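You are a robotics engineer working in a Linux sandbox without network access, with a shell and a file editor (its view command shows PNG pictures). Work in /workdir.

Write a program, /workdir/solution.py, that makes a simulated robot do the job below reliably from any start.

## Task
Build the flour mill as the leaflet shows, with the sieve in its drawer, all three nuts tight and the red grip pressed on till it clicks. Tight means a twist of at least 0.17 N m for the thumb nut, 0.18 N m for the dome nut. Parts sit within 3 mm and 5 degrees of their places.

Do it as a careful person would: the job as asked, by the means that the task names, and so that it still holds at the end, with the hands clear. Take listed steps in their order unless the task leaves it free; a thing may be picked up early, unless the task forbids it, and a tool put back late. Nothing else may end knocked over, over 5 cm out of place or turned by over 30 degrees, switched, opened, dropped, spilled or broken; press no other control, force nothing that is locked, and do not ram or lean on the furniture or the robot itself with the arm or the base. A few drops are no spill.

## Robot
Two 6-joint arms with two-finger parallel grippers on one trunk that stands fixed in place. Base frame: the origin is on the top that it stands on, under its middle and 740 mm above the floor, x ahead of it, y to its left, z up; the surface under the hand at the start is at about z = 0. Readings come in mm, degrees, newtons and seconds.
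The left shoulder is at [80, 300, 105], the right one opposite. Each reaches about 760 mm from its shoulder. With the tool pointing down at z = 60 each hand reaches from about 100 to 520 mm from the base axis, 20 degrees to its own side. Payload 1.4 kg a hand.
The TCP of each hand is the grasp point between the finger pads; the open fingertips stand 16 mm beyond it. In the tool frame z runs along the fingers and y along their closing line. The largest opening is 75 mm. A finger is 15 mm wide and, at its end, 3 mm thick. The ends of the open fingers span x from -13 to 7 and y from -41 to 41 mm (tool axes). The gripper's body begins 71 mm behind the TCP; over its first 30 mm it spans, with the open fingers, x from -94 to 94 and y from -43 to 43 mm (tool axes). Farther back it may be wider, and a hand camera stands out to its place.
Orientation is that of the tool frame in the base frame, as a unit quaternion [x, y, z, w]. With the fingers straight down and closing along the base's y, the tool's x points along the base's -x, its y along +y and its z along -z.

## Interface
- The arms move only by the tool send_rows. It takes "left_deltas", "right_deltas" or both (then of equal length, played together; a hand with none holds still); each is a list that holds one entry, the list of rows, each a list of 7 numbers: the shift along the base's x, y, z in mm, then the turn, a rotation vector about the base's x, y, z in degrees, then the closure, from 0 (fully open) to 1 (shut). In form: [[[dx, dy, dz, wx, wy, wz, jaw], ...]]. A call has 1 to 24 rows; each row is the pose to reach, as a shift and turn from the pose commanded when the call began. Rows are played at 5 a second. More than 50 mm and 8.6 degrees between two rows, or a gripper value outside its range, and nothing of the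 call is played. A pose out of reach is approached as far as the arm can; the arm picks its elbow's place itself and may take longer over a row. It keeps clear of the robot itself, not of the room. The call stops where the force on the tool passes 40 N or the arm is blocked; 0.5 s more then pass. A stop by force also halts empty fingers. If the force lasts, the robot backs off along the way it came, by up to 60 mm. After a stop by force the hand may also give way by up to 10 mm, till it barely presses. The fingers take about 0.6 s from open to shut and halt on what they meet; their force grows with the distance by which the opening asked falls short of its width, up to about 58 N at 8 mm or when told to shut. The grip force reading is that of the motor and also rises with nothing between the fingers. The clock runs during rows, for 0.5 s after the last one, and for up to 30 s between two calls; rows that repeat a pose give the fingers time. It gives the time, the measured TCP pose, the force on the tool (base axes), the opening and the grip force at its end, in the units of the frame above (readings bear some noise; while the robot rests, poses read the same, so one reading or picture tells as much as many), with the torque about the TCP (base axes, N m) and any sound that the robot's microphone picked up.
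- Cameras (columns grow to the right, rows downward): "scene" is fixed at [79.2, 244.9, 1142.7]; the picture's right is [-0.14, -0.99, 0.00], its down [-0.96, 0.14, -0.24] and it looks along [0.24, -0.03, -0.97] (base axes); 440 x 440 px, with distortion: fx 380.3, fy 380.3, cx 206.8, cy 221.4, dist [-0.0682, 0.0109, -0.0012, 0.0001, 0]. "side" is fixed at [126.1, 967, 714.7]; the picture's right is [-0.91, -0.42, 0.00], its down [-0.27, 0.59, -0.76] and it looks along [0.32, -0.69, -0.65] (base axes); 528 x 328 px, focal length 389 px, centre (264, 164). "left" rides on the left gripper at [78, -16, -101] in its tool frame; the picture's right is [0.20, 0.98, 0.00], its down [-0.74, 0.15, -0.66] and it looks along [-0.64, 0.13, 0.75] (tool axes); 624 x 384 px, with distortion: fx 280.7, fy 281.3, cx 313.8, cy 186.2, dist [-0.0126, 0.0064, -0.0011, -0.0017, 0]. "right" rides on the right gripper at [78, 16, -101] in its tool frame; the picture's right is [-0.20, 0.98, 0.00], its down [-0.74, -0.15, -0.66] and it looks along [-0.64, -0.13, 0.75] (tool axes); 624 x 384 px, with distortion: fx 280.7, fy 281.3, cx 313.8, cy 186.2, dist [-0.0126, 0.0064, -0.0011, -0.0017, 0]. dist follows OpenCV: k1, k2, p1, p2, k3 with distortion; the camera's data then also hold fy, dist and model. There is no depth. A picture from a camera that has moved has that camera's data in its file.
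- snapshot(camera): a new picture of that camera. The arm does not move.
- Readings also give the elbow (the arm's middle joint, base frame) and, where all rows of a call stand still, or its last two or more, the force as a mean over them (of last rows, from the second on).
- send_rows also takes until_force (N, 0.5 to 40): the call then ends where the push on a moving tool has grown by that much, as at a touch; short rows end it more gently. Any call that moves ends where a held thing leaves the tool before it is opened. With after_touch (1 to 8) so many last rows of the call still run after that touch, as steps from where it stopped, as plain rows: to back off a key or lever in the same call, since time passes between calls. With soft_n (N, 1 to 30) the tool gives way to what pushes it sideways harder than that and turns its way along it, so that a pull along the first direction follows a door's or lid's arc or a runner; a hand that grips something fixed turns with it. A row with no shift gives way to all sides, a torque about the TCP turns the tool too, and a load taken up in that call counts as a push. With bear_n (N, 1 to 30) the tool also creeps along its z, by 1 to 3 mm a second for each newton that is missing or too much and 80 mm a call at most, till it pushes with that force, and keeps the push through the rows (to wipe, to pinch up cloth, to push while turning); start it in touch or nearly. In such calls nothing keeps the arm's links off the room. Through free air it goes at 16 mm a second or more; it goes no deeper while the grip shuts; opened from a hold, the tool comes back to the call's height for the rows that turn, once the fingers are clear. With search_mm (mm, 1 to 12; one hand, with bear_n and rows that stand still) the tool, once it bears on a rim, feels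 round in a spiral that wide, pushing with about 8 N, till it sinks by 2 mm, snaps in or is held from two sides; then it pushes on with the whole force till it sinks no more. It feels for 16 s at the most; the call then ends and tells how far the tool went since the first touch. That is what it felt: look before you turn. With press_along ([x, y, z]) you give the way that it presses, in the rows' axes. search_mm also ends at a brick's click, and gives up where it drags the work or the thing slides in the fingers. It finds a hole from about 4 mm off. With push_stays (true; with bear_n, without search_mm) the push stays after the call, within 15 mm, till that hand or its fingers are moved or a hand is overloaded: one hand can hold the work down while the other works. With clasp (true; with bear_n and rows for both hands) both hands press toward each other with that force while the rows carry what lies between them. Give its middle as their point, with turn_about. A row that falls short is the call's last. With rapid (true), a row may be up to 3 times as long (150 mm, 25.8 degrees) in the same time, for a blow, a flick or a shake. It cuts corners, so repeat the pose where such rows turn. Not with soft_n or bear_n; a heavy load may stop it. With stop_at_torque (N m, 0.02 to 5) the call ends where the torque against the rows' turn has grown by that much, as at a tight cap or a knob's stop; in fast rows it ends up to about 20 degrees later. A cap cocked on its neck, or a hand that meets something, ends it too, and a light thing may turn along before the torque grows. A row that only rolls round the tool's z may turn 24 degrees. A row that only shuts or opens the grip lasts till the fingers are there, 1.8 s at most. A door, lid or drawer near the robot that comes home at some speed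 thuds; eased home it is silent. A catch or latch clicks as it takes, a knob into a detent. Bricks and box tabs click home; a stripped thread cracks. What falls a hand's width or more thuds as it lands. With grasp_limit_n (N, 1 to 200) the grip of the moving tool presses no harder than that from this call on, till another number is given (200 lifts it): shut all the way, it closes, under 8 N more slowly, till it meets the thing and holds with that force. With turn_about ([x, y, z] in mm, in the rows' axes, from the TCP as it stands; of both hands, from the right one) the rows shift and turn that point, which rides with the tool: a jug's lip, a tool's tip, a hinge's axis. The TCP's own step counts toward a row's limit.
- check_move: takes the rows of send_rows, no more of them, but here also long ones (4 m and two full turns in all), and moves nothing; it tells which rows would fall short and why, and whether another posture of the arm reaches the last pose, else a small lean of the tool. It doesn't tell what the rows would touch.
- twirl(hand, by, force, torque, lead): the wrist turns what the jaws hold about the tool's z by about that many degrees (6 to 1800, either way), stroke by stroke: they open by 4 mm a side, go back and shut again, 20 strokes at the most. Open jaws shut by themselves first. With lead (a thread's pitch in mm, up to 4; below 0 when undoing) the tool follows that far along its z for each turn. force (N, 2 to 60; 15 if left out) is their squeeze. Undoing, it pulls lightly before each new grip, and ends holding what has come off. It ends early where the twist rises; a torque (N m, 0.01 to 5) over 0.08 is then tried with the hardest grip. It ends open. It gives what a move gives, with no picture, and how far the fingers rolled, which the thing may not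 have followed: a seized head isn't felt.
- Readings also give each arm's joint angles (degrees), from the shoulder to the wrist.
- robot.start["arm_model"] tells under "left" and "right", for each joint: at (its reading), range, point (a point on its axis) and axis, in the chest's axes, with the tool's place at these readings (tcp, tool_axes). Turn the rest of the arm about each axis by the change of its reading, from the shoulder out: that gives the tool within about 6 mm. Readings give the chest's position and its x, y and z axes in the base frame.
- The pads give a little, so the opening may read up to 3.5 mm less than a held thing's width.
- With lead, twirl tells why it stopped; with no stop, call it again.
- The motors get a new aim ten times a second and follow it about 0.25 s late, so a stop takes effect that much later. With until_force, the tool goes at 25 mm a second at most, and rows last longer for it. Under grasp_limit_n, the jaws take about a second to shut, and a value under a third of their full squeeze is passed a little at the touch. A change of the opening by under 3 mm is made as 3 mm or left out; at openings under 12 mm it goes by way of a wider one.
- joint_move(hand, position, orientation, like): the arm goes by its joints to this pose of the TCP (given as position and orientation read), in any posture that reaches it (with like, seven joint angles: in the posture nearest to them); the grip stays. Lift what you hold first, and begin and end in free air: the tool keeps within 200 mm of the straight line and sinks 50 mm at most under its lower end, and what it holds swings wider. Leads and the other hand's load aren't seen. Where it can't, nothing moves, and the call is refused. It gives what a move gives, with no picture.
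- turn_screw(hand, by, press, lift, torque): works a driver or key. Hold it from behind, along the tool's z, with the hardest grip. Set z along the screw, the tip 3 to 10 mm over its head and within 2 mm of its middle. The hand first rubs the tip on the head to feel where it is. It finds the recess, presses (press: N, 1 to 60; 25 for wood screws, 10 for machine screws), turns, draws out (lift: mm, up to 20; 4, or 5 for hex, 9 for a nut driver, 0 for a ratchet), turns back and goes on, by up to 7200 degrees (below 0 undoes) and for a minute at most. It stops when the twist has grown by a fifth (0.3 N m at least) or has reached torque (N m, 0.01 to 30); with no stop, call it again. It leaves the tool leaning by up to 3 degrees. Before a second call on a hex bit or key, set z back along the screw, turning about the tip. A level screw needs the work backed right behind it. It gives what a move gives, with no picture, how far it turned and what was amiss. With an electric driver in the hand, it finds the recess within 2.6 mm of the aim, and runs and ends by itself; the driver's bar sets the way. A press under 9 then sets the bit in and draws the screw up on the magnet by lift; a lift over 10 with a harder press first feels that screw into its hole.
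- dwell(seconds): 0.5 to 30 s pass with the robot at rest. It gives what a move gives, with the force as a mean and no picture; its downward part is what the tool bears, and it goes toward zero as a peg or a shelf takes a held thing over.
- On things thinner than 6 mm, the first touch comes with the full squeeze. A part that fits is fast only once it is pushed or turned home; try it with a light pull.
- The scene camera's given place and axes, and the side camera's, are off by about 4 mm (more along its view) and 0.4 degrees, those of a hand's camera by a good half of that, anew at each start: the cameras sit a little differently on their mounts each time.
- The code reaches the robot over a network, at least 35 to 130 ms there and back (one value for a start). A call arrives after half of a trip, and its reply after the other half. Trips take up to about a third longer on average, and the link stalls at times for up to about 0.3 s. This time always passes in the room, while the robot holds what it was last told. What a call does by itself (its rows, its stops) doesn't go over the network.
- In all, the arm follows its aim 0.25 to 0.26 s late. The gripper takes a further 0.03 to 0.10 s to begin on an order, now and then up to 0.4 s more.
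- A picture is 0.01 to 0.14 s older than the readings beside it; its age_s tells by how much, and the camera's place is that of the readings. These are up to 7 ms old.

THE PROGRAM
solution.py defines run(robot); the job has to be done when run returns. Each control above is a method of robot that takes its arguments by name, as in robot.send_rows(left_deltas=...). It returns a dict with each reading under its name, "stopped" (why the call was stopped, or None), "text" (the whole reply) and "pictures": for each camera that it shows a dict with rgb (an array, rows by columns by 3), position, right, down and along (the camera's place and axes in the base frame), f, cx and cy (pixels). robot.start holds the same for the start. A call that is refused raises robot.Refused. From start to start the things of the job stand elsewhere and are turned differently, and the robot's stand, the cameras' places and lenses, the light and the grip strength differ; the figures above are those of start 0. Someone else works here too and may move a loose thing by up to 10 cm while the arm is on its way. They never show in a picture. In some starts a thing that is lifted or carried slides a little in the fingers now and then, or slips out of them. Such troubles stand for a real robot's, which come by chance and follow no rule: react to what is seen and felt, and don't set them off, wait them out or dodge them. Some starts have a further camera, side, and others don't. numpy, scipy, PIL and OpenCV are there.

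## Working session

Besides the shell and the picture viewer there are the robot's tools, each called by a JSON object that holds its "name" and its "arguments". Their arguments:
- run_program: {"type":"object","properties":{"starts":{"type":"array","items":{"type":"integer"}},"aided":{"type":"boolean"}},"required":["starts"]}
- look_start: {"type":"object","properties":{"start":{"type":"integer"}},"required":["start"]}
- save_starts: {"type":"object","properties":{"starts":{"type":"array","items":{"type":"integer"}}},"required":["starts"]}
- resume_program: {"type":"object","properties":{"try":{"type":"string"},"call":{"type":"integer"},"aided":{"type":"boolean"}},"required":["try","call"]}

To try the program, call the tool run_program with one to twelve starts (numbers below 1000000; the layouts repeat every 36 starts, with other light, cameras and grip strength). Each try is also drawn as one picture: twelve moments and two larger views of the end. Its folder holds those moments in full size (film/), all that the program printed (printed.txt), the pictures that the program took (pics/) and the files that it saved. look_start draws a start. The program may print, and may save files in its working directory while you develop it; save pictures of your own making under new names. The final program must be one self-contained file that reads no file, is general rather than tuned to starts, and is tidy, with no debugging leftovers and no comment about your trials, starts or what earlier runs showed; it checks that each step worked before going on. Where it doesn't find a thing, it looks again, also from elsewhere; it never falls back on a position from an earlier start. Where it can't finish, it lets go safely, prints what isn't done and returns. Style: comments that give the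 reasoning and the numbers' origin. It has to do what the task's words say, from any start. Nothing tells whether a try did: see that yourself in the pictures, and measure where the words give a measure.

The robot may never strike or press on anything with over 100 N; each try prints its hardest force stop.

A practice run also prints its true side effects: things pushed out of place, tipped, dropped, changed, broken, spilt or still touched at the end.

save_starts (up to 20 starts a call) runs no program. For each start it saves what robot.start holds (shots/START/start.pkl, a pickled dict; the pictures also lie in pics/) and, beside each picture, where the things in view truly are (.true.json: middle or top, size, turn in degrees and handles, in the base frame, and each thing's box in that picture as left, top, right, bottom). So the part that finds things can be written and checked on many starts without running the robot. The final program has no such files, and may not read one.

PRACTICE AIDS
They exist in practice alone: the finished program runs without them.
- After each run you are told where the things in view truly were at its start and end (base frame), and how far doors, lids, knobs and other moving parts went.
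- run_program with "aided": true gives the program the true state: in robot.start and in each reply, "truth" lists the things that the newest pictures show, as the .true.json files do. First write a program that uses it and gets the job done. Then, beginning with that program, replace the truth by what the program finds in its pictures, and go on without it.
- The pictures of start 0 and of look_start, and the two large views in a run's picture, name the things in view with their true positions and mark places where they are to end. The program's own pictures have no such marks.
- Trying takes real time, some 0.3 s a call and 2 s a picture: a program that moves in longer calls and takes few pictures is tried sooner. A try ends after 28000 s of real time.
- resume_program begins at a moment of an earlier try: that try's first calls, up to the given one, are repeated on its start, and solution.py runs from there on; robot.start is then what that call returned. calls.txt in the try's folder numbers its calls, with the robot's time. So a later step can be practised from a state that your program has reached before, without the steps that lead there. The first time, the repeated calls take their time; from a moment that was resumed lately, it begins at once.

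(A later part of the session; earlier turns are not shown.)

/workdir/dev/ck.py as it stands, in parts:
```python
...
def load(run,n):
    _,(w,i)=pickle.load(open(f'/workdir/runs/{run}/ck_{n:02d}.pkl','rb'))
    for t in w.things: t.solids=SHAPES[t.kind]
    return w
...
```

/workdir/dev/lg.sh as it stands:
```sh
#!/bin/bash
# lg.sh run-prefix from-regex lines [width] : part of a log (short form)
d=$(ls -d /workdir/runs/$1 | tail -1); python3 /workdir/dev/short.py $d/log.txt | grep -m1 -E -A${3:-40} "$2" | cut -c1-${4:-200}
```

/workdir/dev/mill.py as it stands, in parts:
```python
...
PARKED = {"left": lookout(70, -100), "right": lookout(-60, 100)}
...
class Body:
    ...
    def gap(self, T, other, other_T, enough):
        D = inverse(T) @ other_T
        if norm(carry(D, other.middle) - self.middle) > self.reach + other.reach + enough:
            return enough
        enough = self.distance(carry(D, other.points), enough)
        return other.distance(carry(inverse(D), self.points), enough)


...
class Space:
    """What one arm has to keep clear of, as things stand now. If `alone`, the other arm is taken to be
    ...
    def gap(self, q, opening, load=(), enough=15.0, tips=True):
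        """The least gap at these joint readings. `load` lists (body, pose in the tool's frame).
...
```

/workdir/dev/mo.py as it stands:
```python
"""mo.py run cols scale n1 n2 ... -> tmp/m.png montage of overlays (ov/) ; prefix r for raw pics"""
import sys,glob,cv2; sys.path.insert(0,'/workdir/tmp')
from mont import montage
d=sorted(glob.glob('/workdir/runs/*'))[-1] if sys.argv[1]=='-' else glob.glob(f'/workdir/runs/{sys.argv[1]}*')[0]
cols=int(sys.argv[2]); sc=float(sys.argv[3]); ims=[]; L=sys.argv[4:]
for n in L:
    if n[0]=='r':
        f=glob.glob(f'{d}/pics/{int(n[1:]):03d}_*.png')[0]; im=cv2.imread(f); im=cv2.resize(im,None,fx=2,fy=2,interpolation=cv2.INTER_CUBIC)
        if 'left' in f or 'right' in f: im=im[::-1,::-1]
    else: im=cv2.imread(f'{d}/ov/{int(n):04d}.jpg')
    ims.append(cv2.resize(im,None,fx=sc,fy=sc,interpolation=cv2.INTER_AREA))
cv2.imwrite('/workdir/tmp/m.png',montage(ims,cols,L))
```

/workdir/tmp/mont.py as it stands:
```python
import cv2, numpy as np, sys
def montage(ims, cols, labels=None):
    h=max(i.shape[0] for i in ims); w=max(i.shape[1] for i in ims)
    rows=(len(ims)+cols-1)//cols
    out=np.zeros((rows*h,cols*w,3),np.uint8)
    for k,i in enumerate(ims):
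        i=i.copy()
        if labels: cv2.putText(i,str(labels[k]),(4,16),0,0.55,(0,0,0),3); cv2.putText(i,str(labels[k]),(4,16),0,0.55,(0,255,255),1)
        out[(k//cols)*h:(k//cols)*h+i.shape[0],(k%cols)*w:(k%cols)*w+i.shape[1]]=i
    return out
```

```bash
cd /workdir; export PYTHONPATH=$PYTHONPATH:/workdir/tmp:/workdir/dev:/workdir/src OMP_NUM_THREADS=1; python dev/fv.py 047_start2 803:grip 803:crank 816:grip 816:crank 799:grip; grep -n '"grip"\|"crank"\|CRANK_PIN' src/p20_models.py; dev/lg.sh 047_start2 '=== 20' 200 170 | tail -32
```

```text
803:grip e0.86 0.5456435419619083 124 [-0.9 -0.1  0.4  0.1 -0.  -0.4] sig [0.7 0.2 0.3 0.4 0.4 2.2] True
803:crank e0.67 0.6759799271821975 204 [ 0.3  0.3  0.3 -0.1 -0.   0.2] sig [0.5 0.4 0.4 0.3 0.2 0.2] True
816:grip e0.85 0.5591429620981216 124 [-0.9 -0.2  0.3 -0.2  0.4 -0.3] sig [0.6 0.2 0.3 0.4 0.4 2.2] True
816:crank e0.71 0.6435356736183167 197 [-0.7  0.3 -0.2  0.   0.4  5.2] sig [1.1 1.  3.1 3.1 3.  7. ] True
799:grip e0.86 0.49184389412403107 124 [-0.9 -0.   0.3  0.3  0.1 -0.3] sig [0.8 0.3 0.4 1.  1.1 2.2] True
9:CRANK_PIN_X, CRANK_PIN_TOP = 85.0, 24.0  # from the crank's hub
69:    "crank": [tube(12, 4.0, 0, 10, "black"), box(10, 96, -7, 7, 0, 8, "black"),
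70:              pin(4, 8, CRANK_PIN_TOP, CRANK_PIN_X)],
73:    "grip": [Round([(0, 0), (11.3, 0), (10.6, 9), (15.8, 24.5), (15.8, 30), (10, 37), (0, 37)], "red",
875 l6 d 3.5,-0.5,20 r3/1 got 0.6,1.3,6.7 z242 w29.7c F-3,3,-5  
876 l2 d -2.2,2.6,6.7 r2/2 got -2.1,3.4,10 z252 w29.7c F-2,1,-2  
 * TROUBLE the grip does not go on
 in fit_grip bring lower | truth:
877 l6 d 1,0.9,-0.5 r15/15 got 2,0,-2.7 z250 w29.7c F1,-1,1  
878 L bridge n113 e.73 f.78 s1 d0.5 | crank n240 e.73 f.74 s23 d0.7 | rack n56 e.70 f.32 s4 d1.5 | grip n124 e.89 f.61 s0 d0.5
879 l3 d -0.5,-1.9,-9 got -0.5,-1.4,-8.9 z241 w29.7c F1,-1,1  
880 L bridge n130 e.71 f.81 s1 d0.4 | crank n235 e.77 f.77 s7 d0.8 | rack n77 e.73 f.37 s2 d0.7 | grip n124 e.88 f.58 s0 d0.4
881 l2 d -0.3,-0.7,-2.4 got 0.2,-0.5,-2.1 z238 w29.7c F1,-1,0  
 * aligned [-0.4 0.3 2.5 -0 0.3 -0.4]
882 l10 d 0,0,-14 got -0.5,-1.1,-10 z228 w29.7c F2,-1,1  
 * sank to [0.8 -0.9 -7.5 -0.1 -0.7 -0.4]
883 l2 d 0.4,0.9,-4.4 got 0,0.9,-4 z224 w29.7c F0,0,0  
884 l3 d 0,0,-4.4 got 1,-1.5,-2 z222 w29.7c F0,-1,2  
885 L bridge n186 e.76 f.71 s1 d0.6 | crank WIDE n206 e.79 f.72 s1 d1.2 | rack n115 e.74 f.46 s2 d0.8 | grip n124 e.86 f.55 s0 d0.6
 * end [0 -0 -1.2 0.8 -0.1 -1.3]
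886 l11 d -21,26,-48 r14/2 got -1.5,2,-3 z219 w29.7c F-1,0,11  
887 l6 d -14,16,-21 r7/1 got -1,0.8,-2.7 z216 w29.7c F-1,0,16  ['heard: snap']
 * heard snap 35
888 l13 d 38,-43,73 r22/1 got 2.7,-1.8,5.1 z222 w29.7c F0,-1,2  
889 l2 d -0.1,1,-0.3 got 0.5,0.5,0.2 z222 w29.7c F0,0,0  
890 l1 d 0,0,0 got -0.1,0.4,-0.1 z222 w37.5 F0,0,-1  
891 l2 d 0.5,1,10 got 0.3,1.1,12 z234 w37.5 F-1,1,-2  
892 L bridge n157 e.74 f.76 s3 d1.0 | crank n194 e.77 f.72 s4 d0.6 | rack n98 e.74 f.38 s1 d0.5 | grip n141 e.76 f.57 s1 d1.2
893 l3 d 0.4,1.3,27 got 0.8,1.7,27 z260 w37.5 F-1,1,0  
 * seated True [-0 -0.1 -0.3 0.3 -0.1 0]
--- done the grip t=1462 cpu 14 | case at [395.0, 34.0, 85.0] y-172.0 t0
== checkpoint 21 call 893 real 1841s 358 MB
BUILT
894 l24 d -218,594,-19 r49/50 got -217,595,-19 z241 w37.5 F0,-1,-2  
895 l3 d 4.8,0.9,-2.2 r2/2 got 3.8,-1.2,-1.4 z240 w37.5 F0,-1,0  
END drawer rel(-1,-0,12) y0 t0; sieve rel(-0,-9,36) y0 t0; shaft rel(1,1,65) y-150 t1; cone rel(1,-0,87) y145 t1; ring rel(1,-0,74) y-171 t0; hopper rel(-0,-1,94) y148 t0
```

View /workdir/tmp/m.png

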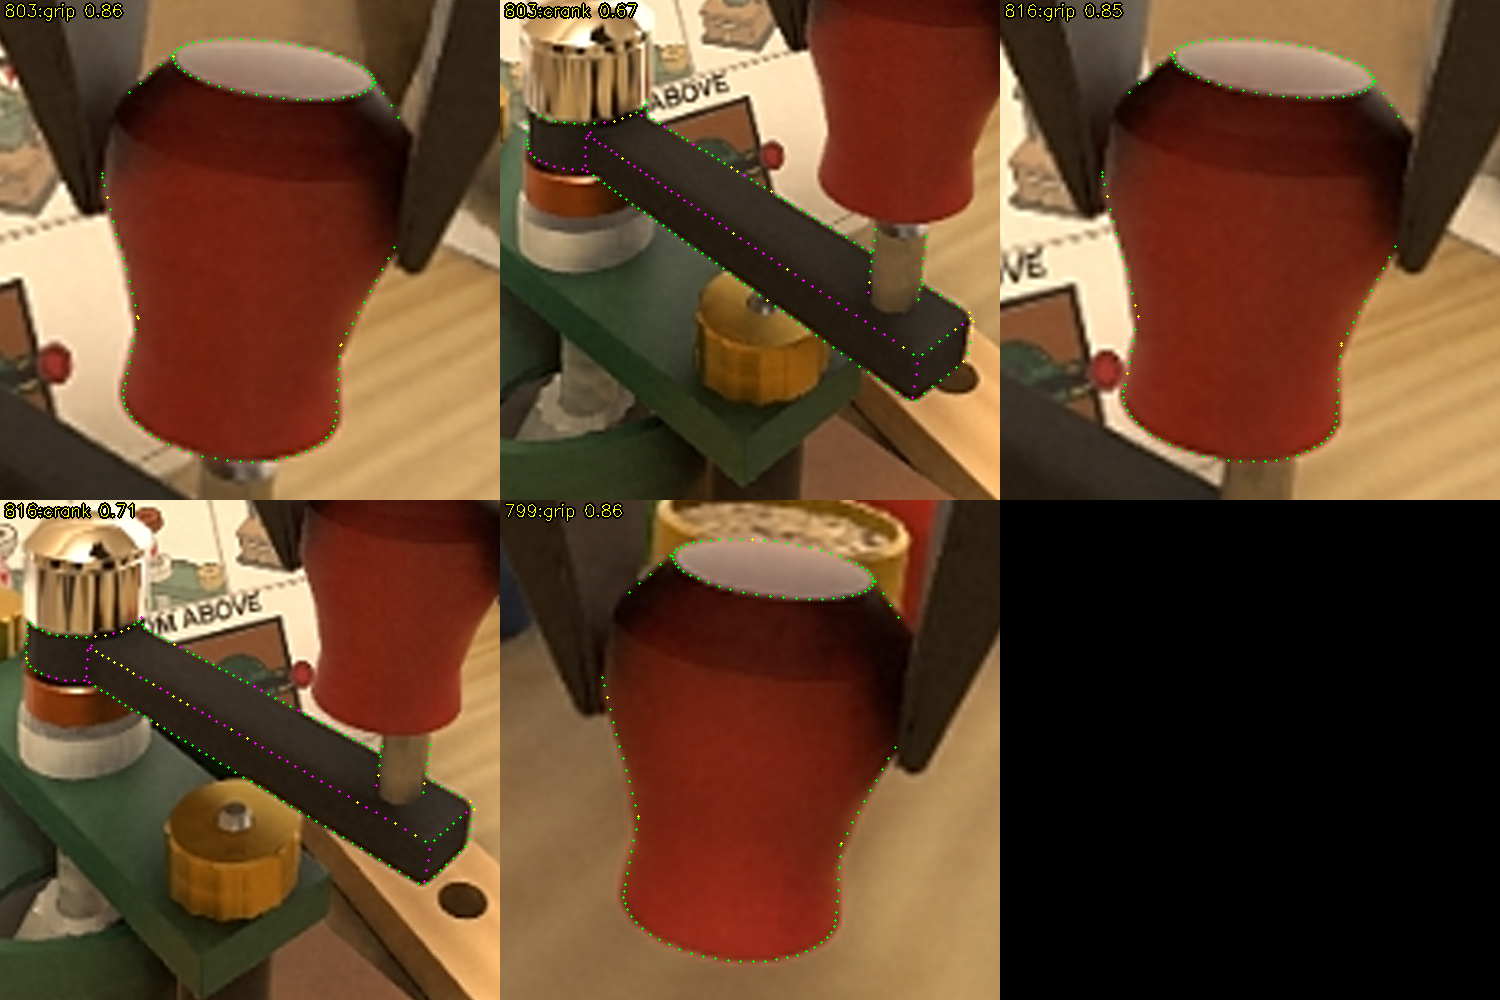

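```bash
cd /workdir; for s in 1 2 3 5 6 8; do echo "## $s: $(grep -E '^===|\* (aligned|sank|felt|TROUBLE)' runs/047_start$s/log.txt | awk '/^===/{printf " | %s%s:",substr($4,1,5),substr($5,1,1)} /aligned/{printf "a"} /felt/{printf "F"} /TROUBLE/{printf "!"}')"; done; grep -h -B1 -A0 '\* felt' runs/047_start[13568]/log.txt | grep -v "^--" | cut -c1-100 | head -30; sed -n 1,217p src/p50_arm.py
```

```text
## 1:  | thep: | sieve:!a | drawe: | shaft:a | cone:aa | ring:aa | hoppe:!!!!
## 2:  | thep: | sieve:a | drawe: | shaft:aF | cone:aa | ring:aa | hoppe:aa | pilla:a | pilla:a | bridg:aa | thumbn:a | thet: | thumbn:a | thet: | bush:aaa | space:a | crank:a | domen:a | thed: | thec: | grip:aFaFaF!aFaFaF!aFaFaF!a
## 3:  | thep: | sieve:!!!a | drawe: | shaft:a | cone:!!!!aFaFaF
## 5:  | thep: | sieve:a | drawe: | shaft:a | cone:aa | ring:aa | hoppe:aa | pilla:a!!! | pilla:a | bridg:aa | thumbn:a | thet: | thumbn:a | thet: | bush:!!!!
## 6:  | thep: | sieve:!a | drawe: | shaft:a | cone:aaFa | ring:aa | hoppe:aa | pilla:a | pilla:a | bridg:aa | thumbn:a | thet: | thumbn:a | thet: | bush:aaa | space:a | crank:a | domen:a | thed: | thec: | grip:a!!!
## 8:  | thep: | sieve:a | drawe: | shaft:!a | cone:aa | ring:aa | hoppe:aaF | pilla:a | pilla:a | bridg:aa | thumbn:!!!!
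360 t=659.3 r3.7 l 24 d [0. 0. 0. 0. 0. 0.] j1.00  got [ 4.1 -2.5  0. ] [-0.1 -0.9  0.2] z 220.3 w 3
  * felt [ 7.4 -2.9  8.3 -1.7 -4.8  0.5]
366 t=673.2 r1.9 l 7 d [-4.4 -1.1  4.4 -0.5 -1.   0.2] j1.00  got [-1.1 -0.4  0.5] [-0.4 -0.9  0.6] 
  * felt [11.9 -5.9 20.3 -3.2 -5.9  0.6]
372 t=687.8 r3.0 l 14 d [-4.5 -1.   4.1 -0.5 -1.   0.1] j1.00  got [-0.2  0.4  0.2] [-0.1 -0.9  0.5]
  * felt [14.3 -5.3 19.1 -3.3 -6.3  0.7]
227 t=400.1 r4.3 l 24 d [0. 0. 0. 0. 0. 0.] j1.00  got [ 0.1 -0.1 -0.1] [ 0.4 -0.6  0.5] z 204.1 w 3
  * felt [ 5.3 -2.9  0.3 -0.8 -1.9  0.2]
258 t=441.8 r4.5 r 24 d [0. 0. 0. 0. 0. 0.] j1.00  got [-0.4 -0.2 -6.7] [0.1 0.6 0.1] z 161.9 w 3.5 
  * felt [-0.5  1.2 -8.3  0.4 -0.6 -0.1]
# ----------------------------------------------------------------------------
# Moving an arm. Poses here are true poses as far as the belief knows them;
# they are turned into the robot's own terms only when rows are sent.
# ----------------------------------------------------------------------------


class Trouble(Exception):
    """A step did not work; it may be tried again."""


class Lost(Trouble):
    """A thing is not where it was believed to be."""

    def __init__(self, thing, how="is not where it was"):
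        super().__init__(f"the {thing.kind} {how}")
        self.thing = thing


STIFFNESS = np.radians([80, 80, 80, 10, 10, 10])  # N m a degree, from pressing on the table
WEIGHTS = {"ring": 2.7, "drawer": 1.7, "crank": 1.2, "hopper": 1.0, "shaft": 1.0}  # N, as the arm feels them
SLACK = np.array([0.6, 0.6, 0.6, 0.17, 0.17, 0.17])  # what the arm's error model leaves unexplained


def lookout(azimuth, roll):
    """Joint readings with the hand 225 mm up and drawn in, from where its camera overlooks the table."""
    return np.array([azimuth, -8, 88, 85, 0, roll], float)


PARKED = {"left": lookout(70, -100), "right": lookout(-60, 100)}


def straining(q, point, force):
    """Joint aims so far beyond q that a point of the tool, if it is stopped, bears with just this force.
    Aiming along the force instead would push sideways too, as the wrist gives more than the arm."""
    tool, points, axes = linkage(q)
    torques = np.cross(axes, carry(tool, point) - points) @ force / 1000
    return np.clip(q + torques / STIFFNESS, JOINT_LOW, JOINT_HIGH)


def read_pose(reply, side):
    return pose(reply[side + "_position"], Rotation.from_quat(reply[side + "_orientation"]).as_matrix())


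class Arm:
    def __init__(self, world, side):
        self.world, self.side, belief = world, side, world.belief
        start = world.robot.start
        self.origin = pose(ARM_BASE[side])
        self.aim = self.read = read_pose(start, side)  # commanded and measured pose, in the robot's terms
        self.base = Frame(belief, None, self.origin, [5, 5, 5, 1, 1, 0.3])
        self.joints = Joints(belief, self.base)
        self.joints.set(solve_joints(inverse(self.origin) @ self.read))
        self.tool = Frame(belief, self.joints, np.eye(4), SLACK)
        self.mount = inverse(self.read) @ Picture(start["pictures"][side]).reported
        self.eye = Frame(belief, self.tool, self.mount, [1.4, 1.4, 3.2, 0.2, 0.2, 0.2])
        self.opening = self.width = float(start[side + "_gripper_width"])  # asked and measured
        self.force, self.torque = np.zeros(3), np.zeros(3)
        self.held, self.clasp = None, 0.0  # the thing in the fingers and their width on it

    @property
    def pose(self):
        return self.tool.pose

    def note(self, read):
        """Take in a new reading. The farther the arm went, the less the old slack tells of the new."""
        q = solve_joints(inverse(self.origin) @ read)
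        if q is None:
            return
        way = norm(q - self.joints.read)
        self.read = read
        self.joints.set(q)
        if way > 0.1:
            keep, cov, rows = math.exp(-way / 20), self.world.belief.cov, self.tool.rows
            cov[rows, :] *= keep
            cov[:, rows] *= keep
            self.tool.local = nudged(np.eye(4), keep * difference(self.tool.local, np.eye(4)))
            self.tool.loosen(SLACK * math.sqrt(1 - keep * keep))
            self.joints.loosen([0.004 * math.sqrt(way)] * 6 + [0] * 6)

    def joints_for(self, T):
        """The joint readings at which the tool truly stands at T; None where it can't."""
        q = solve_joints(inverse(self.base.pose) @ T @ inverse(self.tool.local))
        return None if q is None else 2 * q - self.joints.truly(q - self.joints.errors[:6]) - self.joints.errors[:6]

    def load(self):
        return [(body_of(t.kind), inverse(self.pose) @ t.pose) for t in self.world.things if t.rides_on(self.tool)]

    def keeps_level(self):
        return len(self.load()) > 1

    def radial(self, place):
        return bearing(place - self.origin[:3, 3])

    def command(self, q):
        return self.origin @ linkage(q)[0]

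    def rows(self, aims, openings):
        return [[*(T[:3, 3] - self.aim[:3, 3]).tolist(), *turn_vector(T[:3, :3] @ self.aim[:3, :3].T).tolist(),
                 float(np.clip(1 - opening / FULL_OPENING, 0, 1))] for T, opening in zip(aims, openings)]

    def send(self, aims, openings=None, **options):
        """Play rows; returns why they stopped early, if they did."""
        openings = openings or [self.opening] * len(aims)
        for i in range(0, len(aims), 24):
            part = slice(i, i + 24)
            reply = self.world.call("send_rows", **{self.side + "_deltas": [self.rows(aims[part], openings[part])]},
                                    **options)
            stopped = reply["stopped"] or next((key for key in reply if "out of reach" in key), None)
            self.aim, self.opening = aims[part][-1], openings[part][-1]
            if stopped:
                self.aim = self.read  # a stop sets the robot's command to where the tool is
            if self.held and self.opening == 0 and self.width < self.clasp - max(1.0, self.clasp / 3):
                thing, self.held = self.held, None
                thing.hand_to(None)
                thing.known = False
                raise Lost(thing, "has slipped out of the fingers")
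            if stopped:
                return stopped
        return None

    def grip(self, opening, **options):
        self.send([self.aim], [opening], **options)
        return self.width

    def release(self, play):
        """Open by so much a side. First the strain is taken off the arm, or the freed hand would spring."""
        self.held = None
        self.glide(self.read, 6)
        self.grip(opened(self.width, play))

    def follow(self, corners, step=30.0, turn=6.0):
        """Go through these joint readings, straight between them in joint space."""
        q, aims = solve_joints(inverse(self.origin) @ self.aim), []
        for goal in corners:
            probe = [self.command(q + (goal - q) * t) for t in np.linspace(0, 1, 9)]
            moves = np.array([difference(b, a) for a, b in zip(probe, probe[1:])])
            n = int(8.3 * max(norm(moves[:, :3], axis=1).max() / step, norm(moves[:, 3:], axis=1).max() / turn)) + 1
            aims += [self.command(q + (goal - q) * k / n) for k in range(1, n + 1)]
            q = goal
        # Half a step at each end, so that the soft arm neither jerks nor swings on.
        if len(aims) > 1:
            aims = [between(self.aim, aims[0], 0.4), *aims[:-1], between(aims[-2], aims[-1], 0.7), aims[-1]]
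        return self.send(aims + aims[-1:])

    def go(self, goal):
        """To these joint readings, round whatever is in the way."""
        pace = (30, 6) if self.held else (45, 8)
        stopped = self.follow(map(self.laden, Space(self).route(goal, self.world.random)), *pace)
        if stopped:
            raise Trouble(f"the {self.side} arm was stopped on its way: {stopped}")

    def travel(self, T):
        self.go(self.reachable(T))

    def park(self):
        if norm(self.joints.read - PARKED[self.side]) > 8:
            self.go(PARKED[self.side])

    def reachable(self, T):
        q = self.joints_for(T)
        if joint_room(q) < 0.3:
            raise Trouble("out of reach")
        return q

    def aim_for(self, T):
        return self.command(self.reachable(T))

    def laden(self, q):
        """The joint aims that bring the arm to q in spite of its load's weight."""
        if not self.held:
            return q
        middle = carry(self.held.local, body_of(self.held.kind).middle)
        return straining(q, middle, UP * WEIGHTS.get(self.held.kind, 0.0))

    def strain(self):
        """How far the command lies beyond the tool, but for what the load's weight explains."""
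        return (self.aim - self.command(self.laden(self.joints.read)))[:3, 3]

    def line_to(self, aim, step, start=None):
        start = self.aim if start is None else start
        move = difference(aim, start)
        n = int(max(norm(move[:3]) / step, norm(move[3:]) / 4.0)) + 1
        return [between(start, aim, k / n) for k in range(1, n + 1)]

    def move(self, T, step=15.0, **options):
        """Straight to the true pose T."""
        return self.glide(self.command(self.laden(self.reachable(T))), step, **options)

    def withdraw(self, height):
        """Up from where the fingers are; at the end of the arm's reach also back along them."""
        back = -unit(self.pose[:3, 2] * (1, 1, 0))
        for share, slope in itertools.product((1.0, 0.6, 0.3), (0.0, 0.4, 1.0)):
            T = shifted(self.pose, (UP + back * slope) * height * share)
            if joint_room(self.joints_for(T)) > 0.5:
                return self.move(T)
        return None

    def push(self, T, step=15.0, **options):
        """Move the command by as much as the tool is short of T, keeping the lag that friction gives."""
        want = self.aim_for(T)
        aim = pose(self.aim[:3, 3] + want[:3, 3] - self.read[:3, 3],
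                   want[:3, :3] @ self.read[:3, :3].T @ self.aim[:3, :3])
        return self.glide(aim, step, **options)

    def pressing(self, aim, point, force):
        q = solve_joints(inverse(self.origin) @ aim)
        if q is None:
            raise Trouble("out of reach")
        return self.command(straining(q, point, force))

    def glide(self, aim, step, **options):
        aims = self.line_to(aim, step)
        return self.send(aims + aims[-1:], **options)


def between(T0, T1, t):
    return nudged(T0, difference(T1, T0) * t)
```

```bash
cd /workdir; dev/lg.sh 047_start6 '=== 18' 400 150 | grep -E "\*|===|---" | grep -v "left [0-9]" | cut -c1-150 | head -24;  dev/lg.sh 047_start6 '=== 20' 90 150 | tail -72
```

```text
=== 18 tightening the dome nut
 * steady 5.14832070517754 75 -59
 * stroke 45 56 -64
 * torque [-0.05, 0.1, -0.01]
 * twist 119 False
 * torque [-0.03, 0.13, -0.01]
 * twist 119 False
 * torque [0.02, -0.09, -0.11]
 * twist 113 True
 * torque [0.14, 0.15, 0.23]
 * torque [0.14, 0.02, 0.03]
 * check 6 True
 * crank False 1.2 [2.2 1.5 178.8] [3 -0.3 190.3]
--- done tightening the dome nut t=1364 cpu 10 | case at [386.0, 145.0, 85.0] y-71.0 t0; dome nut rel(1,-1,189) y-159 t1
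=== 19 pointing the crank
 * crank at 290.0 True
 * torque [0.0, 0.19, 0.08]
 * crank at 164.2 True
 * torque [-0.06, 0.25, 0.02]
 * crank at 41.9 True
 * torque [-0.22, 0.02, 0.12]
 * crank at 0.9 True
--- done pointing the crank t=1401 cpu 5 | case at [386.0, 145.0, 85.0] y-71.0 t0; crank rel(1,0,176) y1 t1
=== 20 the grip
882 l2 d 0.3,3.2,-5.5 got -0.2,5.5,-7.5 z247 w30.1c F0,0,1  
883 l2 d 1.5,-1.7,-3 got 0.1,-2.2,-1.2 z246 w30.1c F4,-1,3  
884 L crank n310 e.82 f.85 s2 d1.6 | grip n120 e.87 f.61 s1 d1.7 | thumb nut n61 e.75 f.67 s1 d0.6 | dome nut n135 e.51 s4 d2.3
885 l2 d 1.6,-0.1,-3.7 got 2.6,1.3,-2.7 z243 w30.1c F0,-1,0  
886 l2 d -0.8,-1.1,-2 got -1.2,-1.6,-4.4 z238 w30.1c F0,0,1  
887 l2 d 0.6,0.4,2.4 got 0.5,1.4,0.9 z239 w30.1c F0,0,-1  
888 l2 d 0,-0.7,1.1 got 0.3,-1.2,3.5 z243 w30.1c F-1,1,-1  
889 l2 d -0.3,0.2,-1.4 got 0,0.3,-0.1 z243 w30.1c F0,0,1  
 * aligned [0.3 0.4 4.4 0.5 -0.5 -0.1]
890 l10 d 0,0,-14 got 0.5,-0.8,-15 z228 w30.1c F0,0,2  
 * sank to [0.6 -0.6 -10.4 0.4 -0.1 -0.2]
891 l3 d 0,0,-5.6 got 0.1,0.3,-1.4 z227 w30.1c F1,-1,4  
892 L crank n361 e.77 f.80 s12 d1.2 | grip n121 e.85 f.58 s1 d1.7 | spacer n65 e.69 f.40 s6 d0.6 | thumb nut n114 e.67 f.63 s1 d0.8
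 * end [0.2 0.4 1.3 0.1 -0.7 -0.7]
893 l16 d -41,27,-74 r19/3 got -4,-0.4,-8.1 z219 w30.1c F-1,0,11  
894 l8 d -26,18,-28 r10/1 got -2,-0.8,-4.8 z214 w30.1c F0,-1,16  ['heard: snap']
 * heard snap 35
895 l18 d 67,-46,102 r29/2 got 3.6,-0.3,9.4 z223 w30.1c F0,0,2  
896 l2 d -2.7,-1,-0.2 got -0.2,-0.2,0.1 z223 w30.1c F0,0,1  
897 l1 d 0,0,0 got 0.1,0.1,0 z223 w38.2 F0,0,0  
898 l2 d -0.1,0,10 got -0.3,-0.4,10 z233 w38.2 F2,-1,1  
899 L crank n315 e.74 f.78 s33 d1.6 | grip WIDE n136 e.84 f.73 s10 d3.9 | spacer n26 e.89 f.28 s2 d1.4 | thumb nut BAD n104 e.39 f.56 s2 d0.3
900 l3 d -0.1,-0.3,25 got -0.8,1,24 z258 w38.2 F-1,1,-1  
 * seated True [-0 -1.4 0.5 -2.5 3.1 0]
 * TROUBLE the grip is not down
 in fit_grip let_go | truth:
901 l2 d -0.9,0.8,-0.1 got -0.3,-0.4,0.1 z258 w38.2 F1,1,0  
902 l1 d 0,0,0 got 0.8,-0.8,0 z258 w50.2 F0,0,0  
903 l4 d 0.5,-0.6,45 got 0.3,0.7,46 z304 w50.2 F-1,1,-1  
904 l1 d 0,0,0 got 0,-0.1,0.1 z304 w47.2 F0,0,0  
905 l6 d 8.8,-3.1,-12 r16/16 got 8.1,-4.1,-10 z293 w47.2 F-1,1,-2  
906 L grip n110 e.81 f.78 s5 d1.3
907 l5 d -0.4,0.5,-38 got -1.5,-0.4,-43 z250 w47.2 F-3,3,-2 until_force:14 
908 L crank n144 e.78 f.73 s11 d1.4 | grip n142 e.77 f.66 s2 d2.3
909 l3 d -0.4,-0.8,-19 got 0.2,0.1,-18 z232 w47.2 F1,-1,0 until_force:14 
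910 L crank n202 e.84 f.77 s8 d1.5 | grip n147 e.81 f.62 s3 d2.2
911 l2 d 0.8,1.2,-1.3 got 1.2,0.8,-0.5 z232 w47.2 F1,-1,1  
912 l2 d -0.4,0.1,-0.7 got 0,0,0 z232 w47.2 F2,-1,2  
913 l1 d 0,0,0 got -0.7,-0.2,0.1 z232 w29.8c F0,0,0  
914 L grip n124 e.82 f.64 s5 d2.7
915 l2 d 0,0,-1.8 got 0,0,-0.1 z232 w29.8c F1,-1,0  
916 L crank n202 e.81 f.75 s18 d1.0 | grip n125 e.82 f.61 s2 d2.5 | thumb nut BAD n70 e.26 f.41 s4 d0.8 | dome nut n128 e.47 s3 d0.6
 * end [0.1 -1.6 -1.2 -2.4 1.5 0]
917 l12 d -31,18,-52 r13/1 got -4.4,-2,-3.9 z228 w29.8c F0,1,9  
918 l6 d -17,12,-21 r7/1 got -0.9,-0.3,-2.4 z225 w29.8c F2,-2,17  
919 l6 d -18,12,-18 r7/1 got -1.2,0.1,-4.4 z221 w29.8c F1,0,22  
920 l6 d -19,13,-14 r7/1 got -0.6,-0.4,-4.2 z217 w29.8c F-1,0,23  
921 l5 d -16,11,-8.6 r6/0 got -1.5,-0.7,-1.2 z216 w29.7c F2,-2,31  
 * heard 35
922 l22 d 100,-67,115 r44/3 got 2.9,1.8,16 z232 w29.7c F1,-1,3  
923 l2 d -4.9,-1.9,-0 got -1.1,-1,0 z232 w29.7c F-1,0,-1  
924 l1 d 0,0,0 got 1.1,0.1,-0.1 z231 w37.6 F2,-1,1  
925 l2 d 0,-0.8,9.9 got -0.6,0.2,11 z242 w37.6 F0,2,-1  
926 L crank WIDE n210 e.76 f.79 s5 d2.1 | grip n141 e.80 f.64 s24 d6.9 | thumb nut n39 e.55 f.54 s3 d1.1 | dome nut n107 e.49 s9 d1.3
927 l3 d -0.6,0.3,26 got 1,0,26 z268 w37.6 F-1,0,0  
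 * seated True [0.1 -1 1.3 -1.1 -0.3 -0]
 * TROUBLE the grip has not clicked
 in fit_grip | truth:
928 l2 d 1,-0.3,1.3 got 0.9,-0.1,1.8 z270 w37.6 F3,-2,3  
929 l1 d 0,0,0 got 0.2,-0.2,-0.1 z270 w49.6 F2,-1,2  
930 l5 d 0.9,0.4,46 got 1.3,-0.3,45 z315 w49.6 F-2,1,-2  
931 l1 d 0,0,0 got 0.2,0,0.2 z315 w46.6 F0,0,0  
932 l2 d -1.5,0.5,-25 r4/5 got -4.4,-0.4,-28 z288 w46.6 F3,-4,5  
933 L grip n125 e.78 f.69 s9 d2.6
934 l5 d 0.6,0.8,-38 got 2.4,2,-36 z252 w46.6 F0,0,1 until_force:14 
935 L crank n136 e.85 f.79 s1 d1.5 | grip n141 e.78 f.59 s3 d2.9
936 l3 d -0.2,-0.6,-19 got 0.5,-1.2,-20 z232 w46.6 F1,0,0 until_force:14 
937 L crank n208 e.84 f.82 s1 d1.0 | grip n148 e.79 f.65 s10 d3.0
938 l2 d -2.2,0.4,-1.2 got -2.6,1.2,0.2 z232 w46.6 F2,0,1  
939 l2 d 0.5,-0.4,-1.2 got 0.2,0,-1.9 z230 w46.6 F1,0,0  
940 l1 d 0,0,0 got 0.1,0.4,0.5 z230 w29.5c F0,0,1  
941 L grip n124 e.82 f.56 s3 d2.9Exception ignored on flushing sys.stdout:
BrokenPipeError: [Errno 32] Broken pipe
```

```bash
cd /workdir; dev/lg.sh 047_start1 '=== 1 the' 26 150 2>/dev/null; echo ...; dev/lg.sh 047_start1 'done the ring' 16 170 2>/dev/null; dev/lg.sh 047_start1 '=== 5' 60 150 2>/dev/null | grep -B9 "done the ring"; cat src/p55_clear.py
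```

```text
=== 1 the sieve
 * way sieve inf left None [(5.1)]
 * spot sieve left [250 80] 90 10.8
22 l1 d 0,0,0 got -0.3,1.6,0.1 z238 w18.2 F0,-1,-1  
23 l20 d 512,-208,-171 r39/37 got 507,-207,-191 z47 w18.2 F8,2,1  
24 L sieve BAD n384 e.03 f.02 s6 d8.1
25 l2 d -0.5,-0.1,-10 r0/7 got 12,2,31 z78 w18.2 F-7,-1,0  
26 L sieve WIDE n192 e.81 f.04 s4 d8.9
27 l4 d 0.1,-2,-24 r1/4 got -6.8,-3.2,-38 z40 w18.2 F5,2,0 until_force:14 
28 L sieve WIDE n399 e.66 f.07 s21 d12.7
29 l4 d 14,-1.7,-16 r2/1 got 14,-1.4,-14 z26 w18.2 F5,1,2 until_force:14 
30 L sieve n424 e.65 f.16 s36 d3.8
31 l3 d -1.7,-2.7,-15 got 2.4,-1.3,-11 z14 w18.2 F8,2,3  
32 l2 d -4.4,-1.3,-3.7 got -3.5,-0.4,-3.5 z11 w18.2 F-4,0,0  
33 l1 d 0,0,0 got 0.1,-0.4,0.1 z11 w2.1c F-4,0,1  
34 L sieve WIDE n418 e.66 s6 d6.1
 * TROUBLE out of reach
 in fit_part bring fetch relay pick move reachable | truth:
 * spot sieve left [250 80] 90 43.8
35 l24 d -350,-217,155 r13/13 got -357,-220,140 z151 w2.1c F1,0,0  
36 l7 d -27,-6.1,-109 r6/6 got -28,-5.4,-108 z43 w2.1c F0,-1,0  
37 L drawer n693 e.64 f.58 s3 d1.8 | case n553 e.70 f.42 s6 d2.1 | sieve WIDE n421 e.73 s2 d0.3
38 l5 d -1,-1.4,-26 got -0.5,-2.3,-25 z18 w2.1c F-2,1,0  
39 l3 d 1.4,-1,-4.3 got 2.4,-2.5,-3.7 z14 w2.1c F0,0,1  
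40 l3 d 0,0,-5 got 2.1,-1.6,-1 z13 w2.1c F-1,0,4  
41 l2 d 1.7,-2,5 got -0.1,0,0.2 z13 w2.1c F-1,0,0  
42 l1 d 0,0,0 got -0.1,-0.1,-0.1 z13 w16.2 F0,0,0  
...
--- done the ring t=404 cpu 11 | case at [410.0, 129.0, 85.0] y-72.0 t0; ring rel(1,-0,74) y-100 t0
== checkpoint 06 call 234 real 622s 349 MB
=== 6 the hopper
 * way hopper inf left None [(0.9)]
 * spot hopper right [190 40] 60 3.9
 * TROUBLE no room for the hand
 in fit_part bring fetch relay pick take_hold park go route | truth:
235 l2 d -0.9,-0.1,0 got 0.1,-0.1,0.2 z233 w66.4 F0,2,-1  
236 l1 d 0,0,0 got 0,0.2,-0.1 z233 w75.0 F0,0,1  
237 l4 d 0.3,0.7,45 got -0.3,2.8,45 z278 w75.0 F-2,1,-1  
 * way hopper inf left None [(0.9)]
 * spot hopper right [190 40] 60 3.9
 * TROUBLE no room for the hand
 in fit_part bring fetch relay pick take_hold park go route | truth:
238 l2 d -0.5,2.2,0.2 got -0.2,-0.4,-0.3 z277 w75.0 F2,-2,3  
239 l1 d 0,0,0 got 0.1,0.2,-0.1 z277 w75.0 F0,-1,1  
240 l3 d 0,0.1,26 got -0.5,0.5,26 z304 w75.0 F-2,1,-2  
228 l2 d 0,0,1.7 got 0,0,0.1 z98 w58.4c F0,0,-2  
229 L case n597 e.65 f.35 s4 d0.6 | drawer n40 e.82 f.30 s1 d0.4 | ring WIDE n208 e.72 f.44 s1 d3.2
 * end [-1.6 -0.4 -3.8 -0.1 3.6 0.2]
230 l4 d -8,1.7,-9 r3/0 got -0.2,0.3,-0.1 z98 w58.4c F0,0,0  
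231 l1 d 0,0,0 got 0,-0.1,0 z98 w66.4 F0,0,0  
232 l2 d 0,0.5,9.7 got 0.7,0.1,6.7 z105 w66.4 F0,0,0  
233 L case n537 e.70 f.38 s3 d0.8 | ring n242 e.63 f.43 s1 d0.4 | crank n49 e.81 f.61 s2 d0.7 | cone n81 e.65 f-0.01 s4 d0.4
234 l10 d 1.2,1.3,124 got -0.3,1.2,128 z232 w66.4 F0,1,-1  
 * seated True [0.1 -0.4 -0 -0.1 0.5 0]
--- done the ring t=404 cpu 11 | case at [410.0, 129.0, 85.0] y-72.0 t0; ring rel(1,-0,74) y-100 t0
# ----------------------------------------------------------------------------
# Keeping clear of things.
# ----------------------------------------------------------------------------


class Body:
    """Solids with points on their edges, for measuring the gap to another body."""

    def __init__(self, solids, gap=6.0):
        self.solids = [s for s in solids if s.reach > 0 and s.colour]
        self.points = skin(self.solids, gap)
        self.middle = (self.points.min(0) + self.points.max(0)) / 2
        self.reach = norm(self.points - self.middle, axis=1).max()

    def distance(self, points, enough):
        """The least distance of the points from this body, or `enough` if it is more."""
        points = points[np.square(points - self.middle).sum(1) < (self.reach + enough) ** 2]
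        for solid in self.solids if len(points) else ():
            near = points[np.square(points - solid.middle).sum(1) < (solid.reach + max(enough, 0)) ** 2]
            if len(near):
                enough = min(enough, solid.distance(near).min())
        return enough

    def gap(self, T, other, other_T, enough):
        D = inverse(T) @ other_T
        if norm(carry(D, other.middle) - self.middle) > self.reach + other.reach + enough:
            return enough
        enough = self.distance(carry(D, other.points), enough)
        return other.distance(carry(inverse(D), self.points), enough)


@functools.lru_cache(maxsize=None)
def body_of(kind):
    return Body(SHAPES[kind])


@functools.lru_cache(maxsize=None)
def fingers_body(opening):
    return Body([Hull(c, "hand") for side in (-1, 1) for c in finger_corners(side, opening)], 8.0)


# The rails, the motor on the roll axis and the camera on its boom, as the other hand's camera shows them.
PALM = Body([box(-94, 10, -45, 45, -100, -62, "hand"), tube(32, 0, -170, -100, "hand", (-44, 0)),
             box(0, 75, -30, 30, -135, -108, "hand"), box(68, 100, -35, 35, -135, -95, "hand")], 12.0)
LINK_RADIUS = 42.0
# The robot refuses poses with its rails within 60 mm of its own upper arm's axis, or its camera within 36.
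OWN_ROOM = np.where(PALM.points[::3, :1] > 12, 36.0, 60.0)


def link_points(base, q, first=1):
    """Points along the middles of an arm's links."""
    points = carry(base, linkage(q)[1][first:5])
    return np.vstack([a + np.outer(np.linspace(0, 1, int(norm(b - a) / 25) + 2), b - a)
                      for a, b in zip(points, points[1:])])


class Space:
    """What one arm has to keep clear of, as things stand now. If `alone`, the other arm is taken to be
    parked, and if joint readings are given for it, to stand at those."""

    def __init__(self, arm, without=(), more=(), alone=False, other_at=None):
        world = arm.world
        self.arm, self.base = arm, arm.base.pose
        self.bodies = [(body_of(t.kind), t.pose) for t in world.things
                       if t.known and t not in without and not any(map(t.rides_on, [arm.tool, *without]))]
        other = world.other(arm)
        q = other.joints.truly(PARKED[other.side] if alone else other.joints.read if other_at is None else other_at)
        T = other.base.pose @ linkage(q)[0]
        self.bodies += [*world.obstacles, *world.clutter, *more, (PALM, T), (fingers_body(round(other.width)), T)]
        self.links = link_points(other.base.pose, q, 0)
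        self.middles = np.array([carry(T, body.middle) for body, T in self.bodies])
        self.reaches = np.array([body.reach for body, _ in self.bodies])

    def gap_of(self, body, T, enough):
        near = norm(self.middles - carry(T, body.middle), axis=1) < self.reaches + body.reach + enough
        for i in np.flatnonzero(near):
            enough = body.gap(T, *self.bodies[i], enough)
        return enough

    def gap(self, q, opening, load=(), enough=15.0, tips=True):
        """The least gap at these joint readings. `load` lists (body, pose in the tool's frame).
        Without `tips` the fingers and the load may be at the table."""
        q = self.arm.joints.truly(q)
        T = self.base @ linkage(q)[0]
        links = link_points(self.base, q)
        for body, at in [(PALM, T), (fingers_body(round(opening)), T)] + [(b, T @ G) for b, G in load]:
            if tips or body is PALM:
                enough = min(enough, carry(at, body.points)[:, 2].min())
            # The palm is allowed 4 mm less, as the big joints' errors act on it by a long lever.
            enough = self.gap_of(body, at, enough + 4) - 4 if body is PALM else self.gap_of(body, at, enough)
        own = np.vstack([self.base[:3, 3] - np.outer((0, 35, 70), UP), links[:9]])
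        hand = carry(T, PALM.points[::3])
        enough = min(enough, (cdist(hand, own) - OWN_ROOM).min(), cdist(hand, self.links).min() - LINK_RADIUS - 10,
                     cdist(links, self.links).min() - 2 * LINK_RADIUS - 10)
        near = cdist(self.middles, links).min(1) < self.reaches + LINK_RADIUS + enough
        for i in np.flatnonzero(near):
            body, at = self.bodies[i]
            enough = body.distance(carry(inverse(at), links), enough + LINK_RADIUS) - LINK_RADIUS
        return enough

    def free_between(self, q0, q1, margin, opening, load):
        """Is the straight way in joint space clear? The wider a gap, the longer the next stride."""
        speed = np.abs(q1 - q0) @ np.radians([560, 560, 420, 260, 210, 150])  # bounds any point's way
        t = 0.0
        while t < 1:
            gap = self.gap(q0 + t * (q1 - q0), opening, load, 60.0)
            if gap < margin:
                return False
            t += max(10.0, 1.5 * (gap - margin)) / max(speed, 1.0)
        return True

    def route(self, goal, random):
        """Joint readings to go through to the goal: straight if it is near, else over the top."""
        arm = self.arm
        opening, load, start = arm.width, arm.load(), arm.joints.read
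        gaps = [self.gap(q, opening, load, 16.0) for q in (start, goal)]
        if gaps[1] < 0:
            raise Trouble("no room for the hand")

        def raised(q, height, inward=0.0):
            T = self.base @ linkage(q)[0]
            out = heading(arm.radial(T[:3, 3]))
            T = shifted(T, UP * height - out * inward)
            for lean in (0, 8, 16, 24, 32, 44)[:3 if arm.keeps_level() else 6]:  # leaning out reaches higher
                high = arm.joints_for(turned(T, np.cross(out, UP) * lean, T[:3, 3]))
                if joint_room(high) > 2:
                    return high
            return None

        @functools.lru_cache(maxsize=None)
        def free(a, b, margin):
            for end, gap in zip((start, goal), gaps):
                if tuple(end) in (a, b):  # a leg can't be any clearer than its ends
                    margin = min(margin, gap - 2)
            return self.free_between(np.array(a), np.array(b), margin, opening, load)

        ends = [(self.base @ linkage(q)[0])[:3, 3] for q in (start, goal)]
        ways = [[raised(q, max(0, level - end[2]), inward) for q, end in zip((start, goal), ends)]
                for inward in (0, 60) for level in (130, 170, 210, 250, 290, 320)]
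        if norm(ends[1] - ends[0]) < 120 or min(end[2] for end in ends) > 100:
            ways.insert(0, [])
        for margin in (14.0, 8.0, 4.0, 1.5):
            for t in random.uniform(0.2, 0.8, 50):
                ways.append([raised(start, random.uniform(10, 200), random.uniform(-40, 100)),
                             raised(start + t * (goal - start), random.uniform(40, 260), random.uniform(-40, 160)),
                             raised(goal, random.uniform(10, 200), random.uniform(-40, 100))])
            for way in ways:
                way = [start] + [q for q in way if q is not None] + [goal]
                legs = [(tuple(a), tuple(b)) for a, b in zip(way, way[1:])]
                if all(free(*leg, margin) for leg in legs[:1] + legs[:0:-1]):
                    return way[1:]
        raise Trouble("no clear way")
```

```bash
cd /workdir; export PYTHONPATH=$PYTHONPATH:/workdir/tmp:/workdir/dev:/workdir/src OMP_NUM_THREADS=1; cat dev/ck.py; cat > tmp/a.py <<'E'
from ck import *
for s in (1,2,3,5,6,8):
  for k in ('02','06'):
    try: w=load(f'047_start{s}',k)
    except Exception as e: continue
    w=w[0] if isinstance(w,tuple) else w
    for a in w.arms.values():
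        print(s,k,a.side,round(Space(a).gap(PARKED[a.side],60,enough=30),1),a.joints.errors.round(1))
E
python tmp/a.py; python dev/mo.py 047_start1 3 0.7 24 26 28
```

```text
"""load a checkpoint's world"""
import sys,pickle; sys.path.insert(0,'/workdir/dev')
import mill; from mill import *
np.set_printoptions(precision=1,suppress=True,linewidth=170)
World.note=lambda s,*a:print('   ',*a)
def load(run,n):
    _,(w,i)=pickle.load(open(f'/workdir/runs/{run}/ck_{n:02d}.pkl','rb'))
    for t in w.things: t.solids=SHAPES[t.kind]
    return w
def why(space,q,opening,load=()):
    """which body is nearest"""
    out=[]; bodies=space.bodies; names=[]
    w=space.arm.world
    for b,T in bodies:
        names.append(next((t.kind for t in w.things if t.known and body_of(t.kind) is b),b.solids[0].colour))
    q=space.arm.joints.truly(q); T=space.base@linkage(q)[0]; links=link_points(space.base,q)
    for nm,body,at in [('palm',PALM,T),('fingers',fingers_body(round(opening)),T)]:
        out+=[(round(body.gap(at,b,B,30)-4*(body is PALM),1),nm,n) for (b,B),n in zip(bodies,names)]
        out.append((round(carry(at,body.points)[:,2].min(),1),nm,'table'))
    own=np.vstack([space.base[:3,3]-np.outer((0,35,70),UP),links[:9]]); hand=carry(T,PALM.points[::3])
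    out+=[(round((cdist(hand,own)-OWN_ROOM).min(),1),'palm','own'),(round(cdist(hand,space.links).min()-LINK_RADIUS-10,1),'palm','otherarm'),(round(cdist(links,space.links).min()-2*LINK_RADIUS-10,1),'links','otherarm')]
    out+=[(round(b.distance(carry(inverse(B),links),30+LINK_RADIUS)-LINK_RADIUS,1),'links',n) for (b,B),n in zip(bodies,names)]
    return [(float(a),b,c) for a,b,c in sorted(out)[:3]]
```

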